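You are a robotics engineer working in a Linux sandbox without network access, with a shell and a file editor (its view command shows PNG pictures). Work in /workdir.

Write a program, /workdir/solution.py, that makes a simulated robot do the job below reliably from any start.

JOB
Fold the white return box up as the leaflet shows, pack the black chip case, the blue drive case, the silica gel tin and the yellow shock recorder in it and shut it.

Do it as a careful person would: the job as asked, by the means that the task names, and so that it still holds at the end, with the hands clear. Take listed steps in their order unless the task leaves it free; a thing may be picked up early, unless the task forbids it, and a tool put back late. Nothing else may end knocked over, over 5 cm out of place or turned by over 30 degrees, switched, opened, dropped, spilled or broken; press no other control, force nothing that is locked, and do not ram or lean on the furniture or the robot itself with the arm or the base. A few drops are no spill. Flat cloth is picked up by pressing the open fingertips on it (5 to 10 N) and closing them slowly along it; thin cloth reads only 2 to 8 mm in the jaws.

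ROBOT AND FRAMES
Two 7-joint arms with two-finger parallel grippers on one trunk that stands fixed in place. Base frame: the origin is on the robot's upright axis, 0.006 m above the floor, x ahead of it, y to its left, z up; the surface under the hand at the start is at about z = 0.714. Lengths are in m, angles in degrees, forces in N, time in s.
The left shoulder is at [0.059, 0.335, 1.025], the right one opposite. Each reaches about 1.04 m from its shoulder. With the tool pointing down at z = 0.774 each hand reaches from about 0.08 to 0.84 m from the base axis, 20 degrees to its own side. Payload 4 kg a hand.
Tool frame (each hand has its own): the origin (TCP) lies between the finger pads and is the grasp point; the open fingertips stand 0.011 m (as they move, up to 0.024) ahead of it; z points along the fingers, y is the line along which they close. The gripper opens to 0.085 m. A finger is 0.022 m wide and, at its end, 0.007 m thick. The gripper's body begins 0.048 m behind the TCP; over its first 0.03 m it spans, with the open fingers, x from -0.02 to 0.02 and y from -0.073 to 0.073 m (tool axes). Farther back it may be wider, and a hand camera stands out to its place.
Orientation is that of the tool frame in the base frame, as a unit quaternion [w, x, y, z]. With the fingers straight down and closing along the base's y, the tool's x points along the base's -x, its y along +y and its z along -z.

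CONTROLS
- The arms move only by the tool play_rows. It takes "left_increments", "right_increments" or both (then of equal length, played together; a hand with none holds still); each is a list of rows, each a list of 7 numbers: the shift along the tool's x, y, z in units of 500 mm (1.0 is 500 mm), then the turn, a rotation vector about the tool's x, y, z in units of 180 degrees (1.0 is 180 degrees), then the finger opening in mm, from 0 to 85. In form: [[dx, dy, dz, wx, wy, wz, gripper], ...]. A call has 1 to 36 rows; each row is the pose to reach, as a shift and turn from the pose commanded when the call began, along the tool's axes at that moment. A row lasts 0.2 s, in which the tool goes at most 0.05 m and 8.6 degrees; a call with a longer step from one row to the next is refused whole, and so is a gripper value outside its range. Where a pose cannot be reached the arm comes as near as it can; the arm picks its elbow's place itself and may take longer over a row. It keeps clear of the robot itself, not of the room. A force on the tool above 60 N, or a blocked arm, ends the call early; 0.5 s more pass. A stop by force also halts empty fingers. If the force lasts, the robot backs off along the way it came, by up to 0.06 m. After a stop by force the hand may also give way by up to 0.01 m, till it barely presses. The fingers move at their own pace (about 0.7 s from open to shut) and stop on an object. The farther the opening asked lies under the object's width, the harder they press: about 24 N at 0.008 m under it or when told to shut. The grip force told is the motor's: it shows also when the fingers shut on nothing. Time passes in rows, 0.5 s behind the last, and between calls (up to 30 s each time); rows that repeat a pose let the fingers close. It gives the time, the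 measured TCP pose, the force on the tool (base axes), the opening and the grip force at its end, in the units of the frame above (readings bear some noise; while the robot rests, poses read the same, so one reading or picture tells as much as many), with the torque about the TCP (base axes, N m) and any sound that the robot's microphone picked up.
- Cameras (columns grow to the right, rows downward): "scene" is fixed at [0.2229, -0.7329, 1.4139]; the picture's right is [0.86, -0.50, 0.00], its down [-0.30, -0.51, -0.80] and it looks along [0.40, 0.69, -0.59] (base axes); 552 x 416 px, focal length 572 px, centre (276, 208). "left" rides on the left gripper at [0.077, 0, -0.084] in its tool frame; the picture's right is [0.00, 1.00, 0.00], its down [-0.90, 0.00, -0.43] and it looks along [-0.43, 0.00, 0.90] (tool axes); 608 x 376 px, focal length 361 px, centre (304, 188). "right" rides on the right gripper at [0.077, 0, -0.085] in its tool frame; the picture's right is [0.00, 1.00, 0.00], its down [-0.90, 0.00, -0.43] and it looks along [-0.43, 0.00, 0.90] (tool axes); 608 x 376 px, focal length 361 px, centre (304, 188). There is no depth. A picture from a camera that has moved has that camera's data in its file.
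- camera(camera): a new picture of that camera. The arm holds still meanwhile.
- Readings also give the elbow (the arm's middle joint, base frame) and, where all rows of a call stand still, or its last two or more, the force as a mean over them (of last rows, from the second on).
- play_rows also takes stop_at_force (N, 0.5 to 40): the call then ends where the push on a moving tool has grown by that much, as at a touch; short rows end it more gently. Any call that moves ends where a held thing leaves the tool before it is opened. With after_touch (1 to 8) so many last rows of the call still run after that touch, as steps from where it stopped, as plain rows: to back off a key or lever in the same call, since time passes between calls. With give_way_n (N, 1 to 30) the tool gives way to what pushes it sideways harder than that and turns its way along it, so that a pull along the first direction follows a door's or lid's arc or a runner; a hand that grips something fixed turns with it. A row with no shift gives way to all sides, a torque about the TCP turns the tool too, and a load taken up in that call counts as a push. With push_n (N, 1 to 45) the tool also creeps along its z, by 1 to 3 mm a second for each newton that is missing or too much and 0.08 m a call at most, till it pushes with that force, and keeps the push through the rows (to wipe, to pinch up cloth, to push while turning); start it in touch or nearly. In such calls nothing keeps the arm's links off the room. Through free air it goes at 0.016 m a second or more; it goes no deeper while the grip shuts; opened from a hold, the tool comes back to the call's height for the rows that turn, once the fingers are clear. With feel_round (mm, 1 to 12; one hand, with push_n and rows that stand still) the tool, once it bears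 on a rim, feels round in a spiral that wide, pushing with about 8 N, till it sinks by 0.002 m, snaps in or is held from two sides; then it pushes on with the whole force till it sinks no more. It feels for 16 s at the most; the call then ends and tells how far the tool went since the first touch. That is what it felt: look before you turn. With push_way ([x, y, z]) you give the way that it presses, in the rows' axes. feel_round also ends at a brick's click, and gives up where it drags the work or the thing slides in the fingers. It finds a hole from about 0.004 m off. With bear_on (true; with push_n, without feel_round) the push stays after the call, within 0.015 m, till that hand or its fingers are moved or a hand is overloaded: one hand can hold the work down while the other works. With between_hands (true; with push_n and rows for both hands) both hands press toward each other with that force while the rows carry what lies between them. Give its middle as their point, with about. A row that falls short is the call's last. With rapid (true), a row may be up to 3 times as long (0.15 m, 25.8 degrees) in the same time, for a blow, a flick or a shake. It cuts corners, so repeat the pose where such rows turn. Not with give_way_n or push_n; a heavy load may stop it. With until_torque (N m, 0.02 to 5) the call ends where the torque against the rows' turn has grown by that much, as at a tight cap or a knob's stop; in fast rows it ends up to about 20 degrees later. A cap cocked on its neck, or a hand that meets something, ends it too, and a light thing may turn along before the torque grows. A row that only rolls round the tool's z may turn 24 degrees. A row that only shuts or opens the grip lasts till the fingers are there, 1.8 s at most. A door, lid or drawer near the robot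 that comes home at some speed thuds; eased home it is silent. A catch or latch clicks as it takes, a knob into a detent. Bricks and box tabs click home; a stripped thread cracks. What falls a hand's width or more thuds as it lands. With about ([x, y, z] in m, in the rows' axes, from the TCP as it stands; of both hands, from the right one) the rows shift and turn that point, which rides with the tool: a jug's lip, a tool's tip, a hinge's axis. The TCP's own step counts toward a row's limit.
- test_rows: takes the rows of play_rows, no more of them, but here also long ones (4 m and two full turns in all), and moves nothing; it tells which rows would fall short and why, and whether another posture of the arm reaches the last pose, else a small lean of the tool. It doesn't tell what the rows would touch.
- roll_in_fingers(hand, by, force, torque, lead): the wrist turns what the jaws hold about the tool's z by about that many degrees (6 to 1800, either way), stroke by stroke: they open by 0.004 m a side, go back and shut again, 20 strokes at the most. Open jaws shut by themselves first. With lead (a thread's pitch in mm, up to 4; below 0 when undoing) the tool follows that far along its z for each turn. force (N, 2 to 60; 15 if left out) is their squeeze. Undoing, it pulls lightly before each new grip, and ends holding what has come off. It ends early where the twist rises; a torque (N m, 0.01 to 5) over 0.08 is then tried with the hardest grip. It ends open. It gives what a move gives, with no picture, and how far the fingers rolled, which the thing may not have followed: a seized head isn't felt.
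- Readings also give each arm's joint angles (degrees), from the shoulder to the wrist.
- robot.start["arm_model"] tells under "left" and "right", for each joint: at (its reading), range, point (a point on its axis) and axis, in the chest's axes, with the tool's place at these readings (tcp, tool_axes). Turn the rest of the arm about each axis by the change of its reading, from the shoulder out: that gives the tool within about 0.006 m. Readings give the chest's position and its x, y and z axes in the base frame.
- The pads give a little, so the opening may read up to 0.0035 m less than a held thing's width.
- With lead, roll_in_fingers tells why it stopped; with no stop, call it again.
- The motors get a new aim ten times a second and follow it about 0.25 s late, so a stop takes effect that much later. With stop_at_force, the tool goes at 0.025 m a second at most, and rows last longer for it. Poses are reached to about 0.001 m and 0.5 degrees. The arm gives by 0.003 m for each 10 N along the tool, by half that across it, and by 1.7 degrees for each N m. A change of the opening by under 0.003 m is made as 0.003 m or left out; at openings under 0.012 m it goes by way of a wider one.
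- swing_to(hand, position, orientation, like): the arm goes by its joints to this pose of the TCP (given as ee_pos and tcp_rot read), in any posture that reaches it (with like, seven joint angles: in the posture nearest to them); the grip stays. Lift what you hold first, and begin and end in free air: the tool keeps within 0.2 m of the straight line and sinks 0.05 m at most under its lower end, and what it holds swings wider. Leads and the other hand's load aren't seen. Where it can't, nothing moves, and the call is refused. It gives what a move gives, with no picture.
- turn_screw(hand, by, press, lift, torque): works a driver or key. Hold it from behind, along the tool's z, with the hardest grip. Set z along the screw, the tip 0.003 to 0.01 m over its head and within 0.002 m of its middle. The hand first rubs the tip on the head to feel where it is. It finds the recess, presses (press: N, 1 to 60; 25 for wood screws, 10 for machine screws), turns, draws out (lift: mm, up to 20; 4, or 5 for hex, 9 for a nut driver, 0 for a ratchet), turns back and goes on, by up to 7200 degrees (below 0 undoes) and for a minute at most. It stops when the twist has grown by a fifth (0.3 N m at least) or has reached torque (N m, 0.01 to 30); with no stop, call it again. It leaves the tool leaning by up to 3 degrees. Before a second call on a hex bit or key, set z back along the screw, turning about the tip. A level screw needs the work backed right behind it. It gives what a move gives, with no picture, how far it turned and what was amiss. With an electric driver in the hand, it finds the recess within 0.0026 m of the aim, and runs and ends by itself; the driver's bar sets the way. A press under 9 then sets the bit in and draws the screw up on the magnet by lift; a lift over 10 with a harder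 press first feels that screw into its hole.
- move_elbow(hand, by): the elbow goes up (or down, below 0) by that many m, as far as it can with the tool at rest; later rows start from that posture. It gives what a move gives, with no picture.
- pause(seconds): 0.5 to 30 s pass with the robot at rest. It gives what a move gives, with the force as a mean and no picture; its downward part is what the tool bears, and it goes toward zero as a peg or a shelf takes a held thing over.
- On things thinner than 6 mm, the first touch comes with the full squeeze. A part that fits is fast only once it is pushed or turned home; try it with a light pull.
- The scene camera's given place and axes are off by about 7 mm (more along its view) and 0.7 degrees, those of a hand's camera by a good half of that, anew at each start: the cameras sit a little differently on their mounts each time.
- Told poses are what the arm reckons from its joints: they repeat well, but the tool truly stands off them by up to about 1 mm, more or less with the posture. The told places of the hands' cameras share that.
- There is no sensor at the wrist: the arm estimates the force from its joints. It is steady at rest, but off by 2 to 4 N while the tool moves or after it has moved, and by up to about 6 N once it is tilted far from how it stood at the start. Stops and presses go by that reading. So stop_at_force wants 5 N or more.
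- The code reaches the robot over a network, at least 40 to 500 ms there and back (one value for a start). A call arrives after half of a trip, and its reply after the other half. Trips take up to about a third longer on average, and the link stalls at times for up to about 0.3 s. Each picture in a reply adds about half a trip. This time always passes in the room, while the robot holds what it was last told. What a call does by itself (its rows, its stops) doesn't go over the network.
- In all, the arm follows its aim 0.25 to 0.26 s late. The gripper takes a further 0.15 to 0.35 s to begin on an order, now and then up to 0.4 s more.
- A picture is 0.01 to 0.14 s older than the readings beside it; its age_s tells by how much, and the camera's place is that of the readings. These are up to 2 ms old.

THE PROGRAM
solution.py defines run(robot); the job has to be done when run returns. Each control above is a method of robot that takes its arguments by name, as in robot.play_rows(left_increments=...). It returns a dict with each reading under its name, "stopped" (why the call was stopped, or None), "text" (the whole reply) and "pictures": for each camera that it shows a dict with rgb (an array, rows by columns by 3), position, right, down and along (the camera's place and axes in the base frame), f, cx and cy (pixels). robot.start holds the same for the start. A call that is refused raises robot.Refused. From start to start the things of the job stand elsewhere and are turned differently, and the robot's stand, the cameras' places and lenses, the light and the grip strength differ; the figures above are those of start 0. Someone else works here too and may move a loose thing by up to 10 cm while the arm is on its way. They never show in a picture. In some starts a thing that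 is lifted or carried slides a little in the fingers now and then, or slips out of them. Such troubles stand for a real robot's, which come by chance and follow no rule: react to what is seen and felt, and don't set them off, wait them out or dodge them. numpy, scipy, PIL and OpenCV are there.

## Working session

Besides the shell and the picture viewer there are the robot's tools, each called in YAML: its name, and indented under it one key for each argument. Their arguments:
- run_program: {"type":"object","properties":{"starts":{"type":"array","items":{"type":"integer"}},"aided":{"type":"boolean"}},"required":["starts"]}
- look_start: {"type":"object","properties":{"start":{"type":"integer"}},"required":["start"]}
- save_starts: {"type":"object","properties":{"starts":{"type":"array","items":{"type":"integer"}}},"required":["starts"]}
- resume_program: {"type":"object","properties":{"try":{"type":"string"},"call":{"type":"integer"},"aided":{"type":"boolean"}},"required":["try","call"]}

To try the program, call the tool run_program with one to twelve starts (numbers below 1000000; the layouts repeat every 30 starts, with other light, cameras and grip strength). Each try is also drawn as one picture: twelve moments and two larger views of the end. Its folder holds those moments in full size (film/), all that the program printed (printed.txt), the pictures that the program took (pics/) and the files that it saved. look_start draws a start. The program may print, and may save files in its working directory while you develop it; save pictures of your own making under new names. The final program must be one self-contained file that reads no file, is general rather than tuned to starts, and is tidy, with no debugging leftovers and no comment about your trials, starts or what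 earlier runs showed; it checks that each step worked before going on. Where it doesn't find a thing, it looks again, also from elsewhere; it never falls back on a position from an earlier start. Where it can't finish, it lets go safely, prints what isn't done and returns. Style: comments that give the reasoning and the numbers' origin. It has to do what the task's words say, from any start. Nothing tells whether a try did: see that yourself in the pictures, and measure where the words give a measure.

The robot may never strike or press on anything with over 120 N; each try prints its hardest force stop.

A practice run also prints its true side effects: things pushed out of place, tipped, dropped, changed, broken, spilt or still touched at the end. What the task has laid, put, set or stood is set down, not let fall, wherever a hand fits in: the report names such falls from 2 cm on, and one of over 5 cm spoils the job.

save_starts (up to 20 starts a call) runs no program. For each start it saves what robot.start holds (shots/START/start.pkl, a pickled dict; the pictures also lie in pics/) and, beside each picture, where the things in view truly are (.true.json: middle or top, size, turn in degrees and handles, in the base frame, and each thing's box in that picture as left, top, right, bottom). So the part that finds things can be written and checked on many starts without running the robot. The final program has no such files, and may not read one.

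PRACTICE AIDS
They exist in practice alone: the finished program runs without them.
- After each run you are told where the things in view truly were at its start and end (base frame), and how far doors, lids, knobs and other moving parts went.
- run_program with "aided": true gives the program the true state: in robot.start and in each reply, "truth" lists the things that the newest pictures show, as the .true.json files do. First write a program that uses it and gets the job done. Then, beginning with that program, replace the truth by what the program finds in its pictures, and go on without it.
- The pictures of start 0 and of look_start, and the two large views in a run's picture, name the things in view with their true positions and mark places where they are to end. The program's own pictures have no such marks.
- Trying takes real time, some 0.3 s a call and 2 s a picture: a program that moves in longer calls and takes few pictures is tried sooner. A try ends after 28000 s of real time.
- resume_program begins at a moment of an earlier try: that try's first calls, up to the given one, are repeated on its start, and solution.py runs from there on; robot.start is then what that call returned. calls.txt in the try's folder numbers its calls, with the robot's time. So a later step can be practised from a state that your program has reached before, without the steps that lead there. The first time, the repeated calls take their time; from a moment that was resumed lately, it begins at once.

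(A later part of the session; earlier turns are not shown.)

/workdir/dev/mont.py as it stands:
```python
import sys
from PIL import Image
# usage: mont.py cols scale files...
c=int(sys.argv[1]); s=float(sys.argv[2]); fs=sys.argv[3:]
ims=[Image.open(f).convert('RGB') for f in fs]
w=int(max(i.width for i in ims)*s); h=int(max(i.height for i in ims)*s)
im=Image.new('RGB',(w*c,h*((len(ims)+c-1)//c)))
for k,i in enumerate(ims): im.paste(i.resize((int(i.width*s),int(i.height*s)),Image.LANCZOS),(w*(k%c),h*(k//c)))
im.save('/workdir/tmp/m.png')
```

```bash
cd /workdir && r=$(ls -d runs/* | tail -1); cat $r/log.txt; tail -3 $r/calls.txt; python3 dev/mont.py 4 0.7 $(ls $r/pics/*scene.png | tail -8)
```

```text
resume 392.0 392.0
393s  l:[43.1 111.9 155.0] F[1 -2 1] g0 box[-1 2 2]1/0 LW=4 WT=93 FW=90 IW=87 RS=90 LID=25 LFE=90 LS=92  
{'LW': 3.5, 'LID': 25.4, 'FL': 0.0, 'RW': 0.0} ('[-1 2 2]', 1.0)
404s wait RFE=90 LBE=94 RBE=95  
{'LW': 3.5, 'LID': 25.6, 'FL': 0.0, 'RW': 0.0} ('[-1 2 2]', 1.0)
407s  l:[204.5 117.1 125.1] F[4 2 9] g0 LW=-0 LID=32 BW=33  
408s  l:[214.2 186.5 135.2] F[0 -1 -0] g0 box[0 2 2]1/0 LID=11 BW=41  
410s wait  
{'LW': 0.8, 'FL': 0.0, 'LID': 11.3, 'BW': 41.4, 'RW': 0.0} ('[0 2 2]', 1.0)
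411s  l:[203.3 128.1 139.6] F[0 1 -0] g70 box[0 0 2]0/0  
414s  l:[98.1 128.3 180.7] F[-0 1 -0] g20  
{'LW': 0.8, 'LID': 11.3, 'FL': 0.0, 'BW': 41.4, 'RW': 0.0} ('[0 0 2]', 0.0)
416s pinch l:[98.2 128.4 180.6] F[-0 1 -1] g0  
{'LW': 0.8, 'LID': 11.3, 'FL': 0.0} ('[0 0 2]', 0.0)
198 415.9 s camera
199 416.1 s camera
200 416.2 s camera
```

View /workdir/tmp/m.png

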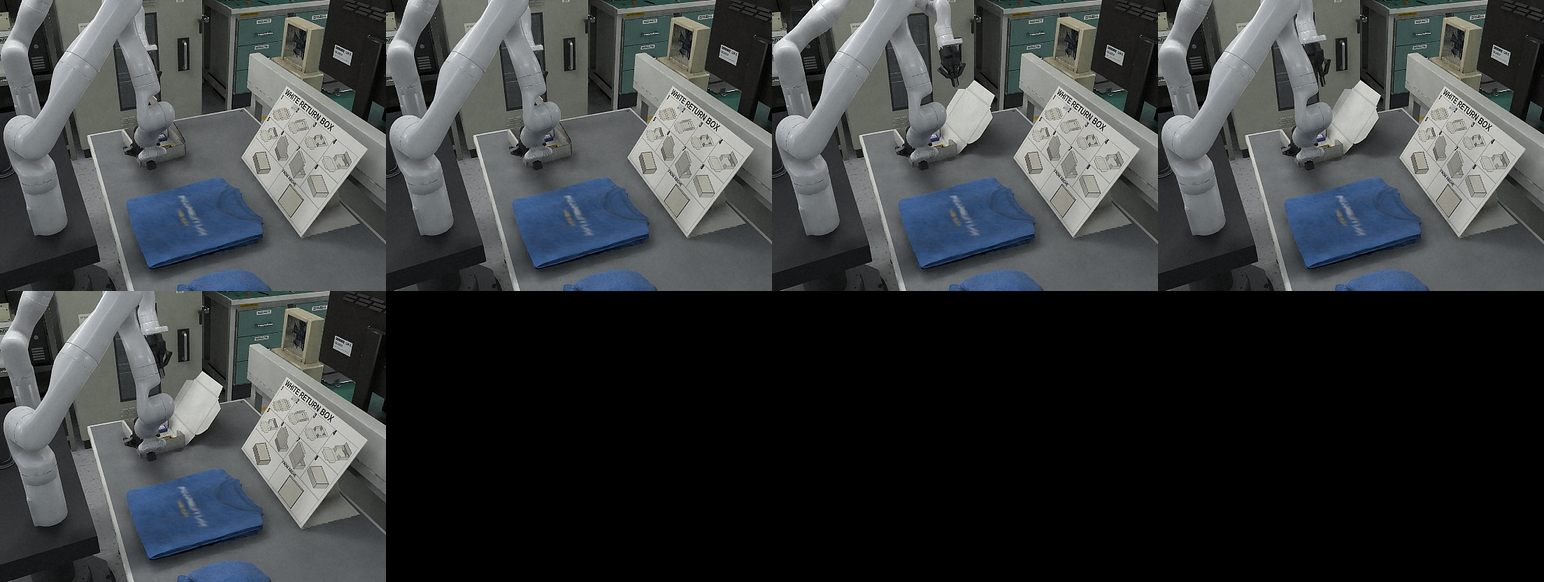

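```bash
cd /workdir; ls dev runs; cat dev/lib0.py dev/prim.py
```

```text
dev:
e1.py
e10.py
e11.py
e12.py
e13.py
e14.py
e15.py
e16.py
e17.py
e18.py
e2.py
e3.py
e4.py
e5.py
e6.py
e7.py
e8.py
e9.py
lay.py
lib0.py
mont.py
ortho.py
prim.py
top.py

runs:
003_start7
004_start7
005_start7
006_start7
007_start7
008_start7
009_start7
010_start7
011_start7
012_start7
013_start7
014_start7
015_start7
016_start7
017_start7
018_start7
019_start7
020_start7
021_start7
022_start7
023_start7
024_start7
025_start7
026_start7
027_start7
028_start7
029_start7
030_start7
031_start7
032_start7
033_start7
034_start7
035_start7
036_start7
037_start7
038_start7
039_start7
040_start7
041_start1
041_start16
041_start18
041_start2
041_start23
041_start37
042_start7
import numpy as np, json, pickle
from scipy.spatial.transform import Rotation as Rot, Slerp
np.set_printoptions(precision=4, suppress=True, linewidth=200)
HANDS=('left','right')
def q2R(q): return Rot.from_quat([q[1],q[2],q[3],q[0]]).as_matrix()
def R2q(R):
    q=Rot.from_matrix(R).as_quat(); return [float(q[3]),float(q[0]),float(q[1]),float(q[2])]
def unit(v):
    v=np.array(v,float); return v/np.linalg.norm(v)
def frame(z,y):
    z=unit(z); y=np.array(y,float); y=unit(y-z*(y@z)); return np.c_[np.cross(y,z),y,z]
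def rot(ax,deg): return Rot.from_rotvec(unit(ax)*np.radians(deg)).as_matrix()
class Arms:
    def __init__(s,robot):
        s.r=robot; s.last=robot.start
        s.p={};s.R={};s.g={}
        for h in HANDS:
            s.sync(h); s.g[h]=float(np.clip(s.last[h+'_gripper_width']*1000,0,85))
    def sync(s,h):
        s.p[h]=np.array(s.last[h+'_ee_pos']); s.R[h]=q2R(s.last[h+'_tcp_rot'])
    def line(s,h,p,R=None,g=None,step=0.04,turn=7.5):
        p0,R0=s.p[h],s.R[h]; R=R0 if R is None else R; g=s.g[h] if g is None else g
        p=np.array(p,float)
        rv=Rot.from_matrix(R0.T@R).as_rotvec()
        n=int(max(1,np.ceil(np.linalg.norm(p-p0)/step),np.ceil(np.degrees(np.linalg.norm(rv))/turn)))
        return [(p0+(p-p0)*k/n,R0@Rot.from_rotvec(rv*k/n).as_matrix(),g) for k in range(1,n+1)]
    def play(s,paths,**kw):
        n=max(len(v) for v in paths.values())
        paths={h:v+[v[-1]]*(n-len(v)) for h,v in paths.items()}
        for i in range(0,n,36):
            a={}
            for h,v in paths.items():
                a[h+'_increments']=[[*map(float,s.R[h].T@(p-s.p[h])/0.5),*map(float,Rot.from_matrix(s.R[h].T@R).as_rotvec()/np.pi),float(g)] for p,R,g in v[i:i+36]]
            s.last=s.r.play_rows(**a,**kw)
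            for h,v in paths.items():
                s.p[h],s.R[h],s.g[h]=v[i:i+36][-1]
                if s.last['stopped'] or (h+' hand out of reach') in s.last['text']: s.sync(h)
            if 'out of reach' in s.last['text']:
                log('OUT OF REACH',[l for l in s.last['text'].split('\n') if 'reach' in l]); raise SystemExit
            if s.last['stopped']:
                break
        return s.last
    def go(s,h,p,R=None,g=None,step=0.04,**kw):
        return s.play({h:s.line(h,p,R,g,step)},**kw)
SH={'left side':'LS','right side':'RS','left front ear':'LFE','right front ear':'RFE','left back ear':'LBE','right back ear':'RBE','front wall':'FW','wall top':'WT','inner wall':'IW','back wall':'BW','lid':'LID','left lid wing':'LW','right lid wing':'RW','lid flap':'FL'}
class Box:
    def __init__(s,truth):
        th={t['name']:t for t in truth}
        t=th['white return box']
        s.o=np.array(t['centre'],float); s.o[2]=(t['centre'][2]+sum(t['foot_top_z']))/3-0.0015
        s.a=t['yaw']+90; s.R=rot([0,0,1],s.a)
    def P(s,x,y,z): return s.o+s.R@np.array([x,y,z])/1000
    def L(s,p): return s.R.T@(np.array(p)-s.o)*1000

def log(*a):
    with open('log.txt','a') as f: print(*a,file=f)
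def v(a,n=0): return '['+' '.join(f'{x:.{n}f}' for x in a)+']'
def tipz(g): return float(np.interp(g,[0,20,35,50,65,75,85],[24,23.8,22.7,20.7,17.5,14.7,11]))
def pad(side,g): return np.array([0,side*g/2,tipz(g)])
D=frame([0,0,-1],[0,1,0])
X,Y,Z=np.eye(3)
class Dev:
    def __init__(s,robot,B=None):
        s.robot=robot; s.A=Arms(robot); s.B=B or Box(robot.start['truth']); s.off={h:pad(0,0) for h in HANDS}; s.st={}
        if robot.start['t']>0:
            t=min(STATE,key=lambda t:abs(t-robot.start['t'])); log('resume',t,robot.start['t']); s.st=dict(STATE)
            s.A.p,s.A.R,s.A.g,s.off=[{h:np.array(x[h]) for h in HANDS} for x in STATE[t]]
    def at(s,h): return s.B.L(s.A.last[h+'_ee_pos']+q2R(s.A.last[h+'_tcp_rot'])@s.off[h]/1000)
    def F(s,h): return s.B.R.T@s.A.last[h+'_wrist_force']
    def ang(s,n): return ([t['now'] for t in s.A.last['truth'] if SH.get(t['name'][17:])==n]+[None])[0]
    def show(s,tag='',hs=HANDS):
        r=s.A.last; o=f"{r['t']:.0f}s {tag} "
        for h in hs: o+=f"{h[0]}:{v(s.at(h),1)} F{v(s.F(h))} g{r[h+'_gripper_width']*1000:.0f} "
        for t in r.get('truth',[]):
            n=t['name'].replace('white return box','').strip()
            if n in SH and abs(t['now']-SEEN.get(n,0))>1.5: o+=f"{SH[n]}={t['now']:.0f} "; SEEN[n]=t['now']
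            if n=='':
                b=f"box{v(s.B.L(t['centre']))}{t['yaw']+90-s.B.a:.0f}/{t['tilt']} "
                if b!=SEEN.get(n): o+=b; SEEN[n]=b
        ex=[l[:110] for l in r['text'].split('\n') if not l.startswith(('t:','left_','right_','chest','left joints','right joints'))]
        log(o,ex if ex else '')
        s.st={t:x for t,x in s.st.items() if t<r['t']}
        s.st[r['t']]=[{h:np.array(x[h]).tolist() for h in HANDS} for x in (s.A.p,s.A.R,s.A.g,s.off)]
        open('state.txt','w').write('STATE='+repr(s.st)+'\n')
    def path(s,h,wps,step=40,turn=7.5):
        A=s.A; keep=A.p[h],A.R[h],A.g[h]; out=[]
        for w in wps:
            if not isinstance(w,tuple): w=(w,)
            xyz,R,g,off=(w+(None,)*3)[:4]
            R=A.R[h] if R is None else s.B.R@R
            if off is not None: s.off[h]=np.array(off,float)
            out+=A.line(h,s.B.P(*xyz)-R@s.off[h]/1000,R,g,step/1000,turn)
            A.p[h],A.R[h],A.g[h]=out[-1]
        A.p[h],A.R[h],A.g[h]=keep
        return out
    def go(s,h,*wps,step=40,turn=7.5,tag='',**kw):
        s.A.play({h:s.path(h,wps,step,turn)},**kw); s.show(tag,[h])
    def both(s,l,r,step=40,tag='',**kw):
        s.A.play({'left':s.path('left',l,step),'right':s.path('right',r,step)},**kw); s.show(tag)
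    def cam(s,*cs):
        for c in cs: s.robot.camera(camera=c)
    def wait(s,t): s.A.last=s.robot.pause(seconds=t); s.show('wait',[])
def cs(a): return np.cos(np.radians(a))
def sn(a): return np.sin(np.radians(a))
SEEN={}
def V(*a): return np.array(a,float)
def lean(o,deg,y=Y):
    o=unit(o); return frame(-Z*cs(deg)-o*sn(deg),y)
def hold(d,h,xy,away,deg=22,y=Y,press=15,z=3):
    p=d.at(h)
    d.go(h,[p[0],p[1],max(p[2],90)],([*xy,90],lean(away,deg,y),0,pad(0,0)),[*xy,z+15])
    d.go(h,[*xy,z+2-press],step=6,tag='hold')
def park(d,h,xy,z=150):
    p=d.at(h); d.go(h,[p[0],p[1],max(p[2],z)],[*xy,z])
def fold(d,h,H,o,w,final,y,tilt=10,g=30,inter=10,name='',dwell=0):
    H=V(*H,1.5); o=unit(o)
    side=np.sign(o@y)
    P=lambda a,r: H+r*(o*cs(a)+Z*sn(a))
    p=d.at(h)
    d.go(h,[p[0],p[1],max(p[2],90)],(P(0,w+5)+88*Z,lean(o,tilt,y),g,pad(side,g)),P(0,w+5)+8*Z)
    d.go(h,P(0,w+5)-1.5*Z,P(0,w-inter)-1.5*Z,step=3,tag='scoop')
    d.go(h,*[P(a,w-inter) for a in np.arange(6,min(final,60)+1,6)],tag=name)
    if final>60:
        d.go(h,*[P(a,w-inter*0.8) for a in np.arange(66,100,6)],tag=name)
        d.go(h,*[P(a,w-inter*np.interp(a,[100,final+4],[0.7,0.3])) for a in np.linspace(102,final+4,7)],tag=name)
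        if dwell: d.wait(dwell)
        d.go(h,*[P(a,w-5) for a in np.linspace(final,final*0.4,7)],P(final*0.4,w+20),tag=name)
    else:
        d.go(h,P(final-10,w+3),P(final-20,w+15),step=6,tag=name)
def ear(d,h,sx,sy,final,R,dwell=0,z=16):
    H=V(83.3*sx,104*sy,z)
    def P(a,gap=0):
        u=V(sx*cs(a),-sy*sn(a),0); n=V(sx*sn(a),sy*cs(a),0)
        return H+np.interp(a,[30,120],[52,42])*u+n*(1.5+gap+11*abs(n@R[:,0])+11*abs(n@R[:,1]))
    p=d.at(h)
    d.go(h,[p[0],p[1],max(p[2],90)],(P(0,22)+57*Z,R,0,pad(0,0)),P(0,22))
    d.go(h,*[P(a) for a in np.linspace(0,20,3)],tag='ear')
    d.go(h,*[P(a) for a in np.linspace(30,50,3)],tag='ear')
    d.go(h,*[P(a) for a in np.linspace(60,final,9)],tag='ear')
    if dwell: d.wait(dwell)
    d.go(h,*[P(a) for a in np.linspace(final,60,8)],P(60)+50*Z,tag='ear')
def B7():
    B=Box([{'name':'white return box','centre':[0.472,-0.026,0.712],'foot_top_z':[0.71,0.713],'yaw':-88}]); return B

def rebase(d):
    t=[t for t in d.A.last['truth'] if t['name']=='white return box'][0]
    z=d.B.o[2]; d.B=Box([t]); d.B.o[2]=z
def hold2(d,h,xy,R,want,z=3):
    p=d.at(h)
    d.go(h,[p[0],p[1],max(p[2],90)],([*xy,90],R,0,pad(0,0)),[*xy,z+15])
    F0=d.F(h); c=V(*xy,z-8)
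    for k in range(3):
        d.go(h,c,step=6,tag='hold')
        e=V(*want)-(d.F(h)-F0)
        if np.abs(e).max()<2.5: break
        c=c-e*[0.7,0.7,0.5]
def fold2(d,h,H,o,w,final,y,tilt=10,g=30,inter=9,dwell=0,lift=45,under=10):
    H=V(*H,1.5); o=unit(o); side=np.sign(o@y)
    u=lambda a:o*cs(a)+Z*sn(a)
    P=lambda a,r: H+r*u(a)
    T=lambda a: P(a,w)-under*u(max(a,90))-o*np.interp(a,[60,90],[5,0])
    p=d.at(h)
    d.go(h,[p[0],p[1],max(p[2],90)],(P(0,w+5)+88*Z,lean(o,tilt,y),g,pad(side,g)),P(0,w+5)+8*Z)
    d.go(h,P(0,w+5)-1.5*Z,P(0,w-inter)-1.5*Z,step=4,tag='scoop')
    d.go(h,*[P(a,w-inter) for a in np.linspace(6,lift,7)],tag='lift')
    d.go(h,P(30,w-3),P(20,w+3),P(15,w+8),P(0,w+8),step=10,tag='rest')
    d.go(h,T(14),*[T(a) for a in np.arange(22,91,8)],step=8)
    d.go(h,*[T(a) for a in np.linspace(98,final,8)])
    if dwell: d.wait(dwell)
    d.go(h,*[T(a) for a in np.linspace(final,final*0.4,7)],P(final*0.4,w+20),tag='done')
def ear2(d,h,sx,sy,final,R,dwell=0,z=14,start=-30):
    H=V(83.3*sx,102*sy,z)
    def P(a,gap=0):
        u=V(sx*cs(a),-sy*sn(a),0); n=V(sx*sn(a),sy*cs(a),0)
        return H+np.interp(a,[30,120],[50,42])*u+n*(1.5+gap+11*abs(n@R[:,0])+11*abs(n@R[:,1]))
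    p=d.at(h)
    d.go(h,[p[0],p[1],max(p[2],90)],(P(start,8)+57*Z,R,0,pad(0,0)),P(start,8))
    d.go(h,*[P(a) for a in np.linspace(start,50,7)],tag='ear')
    d.go(h,*[P(a) for a in np.linspace(62,final,7)],tag='ear')
    if dwell: d.wait(dwell)
    d.go(h,*[P(a) for a in np.linspace(final,50,6)],P(50)+50*Z,tag='ear')
def run(robot):
    try: main(robot)
    except SystemExit: pass
def lidpt(bw,ld,s,y,n=0):
    u=lambda a:V(cs(a),0,sn(a))
    return V(86.5,y,1.5)+51*u(bw)+s*u(bw+ld)+n*u(bw+ld+90)
def survey(d):
    A={}
    for c in('scene','left','right'):
        d.A.last=d.robot.camera(camera=c)
        for t in d.A.last['truth']:
            if t['name'][17:] in SH: A[SH[t['name'][17:]]]=t['now']
            if t['name']=='white return box': A['box']=t
    log({k:x for k,x in A.items() if k in('BW','LID','LW','RW','FL')},'box' in A and (v(d.B.L(A['box']['centre'])),A['box']['yaw']+90-d.B.a))
    return A
def rebase2(d,A):
    z=d.B.o[2]; d.B=Box([A['box']]); d.B.o[2]=z
```

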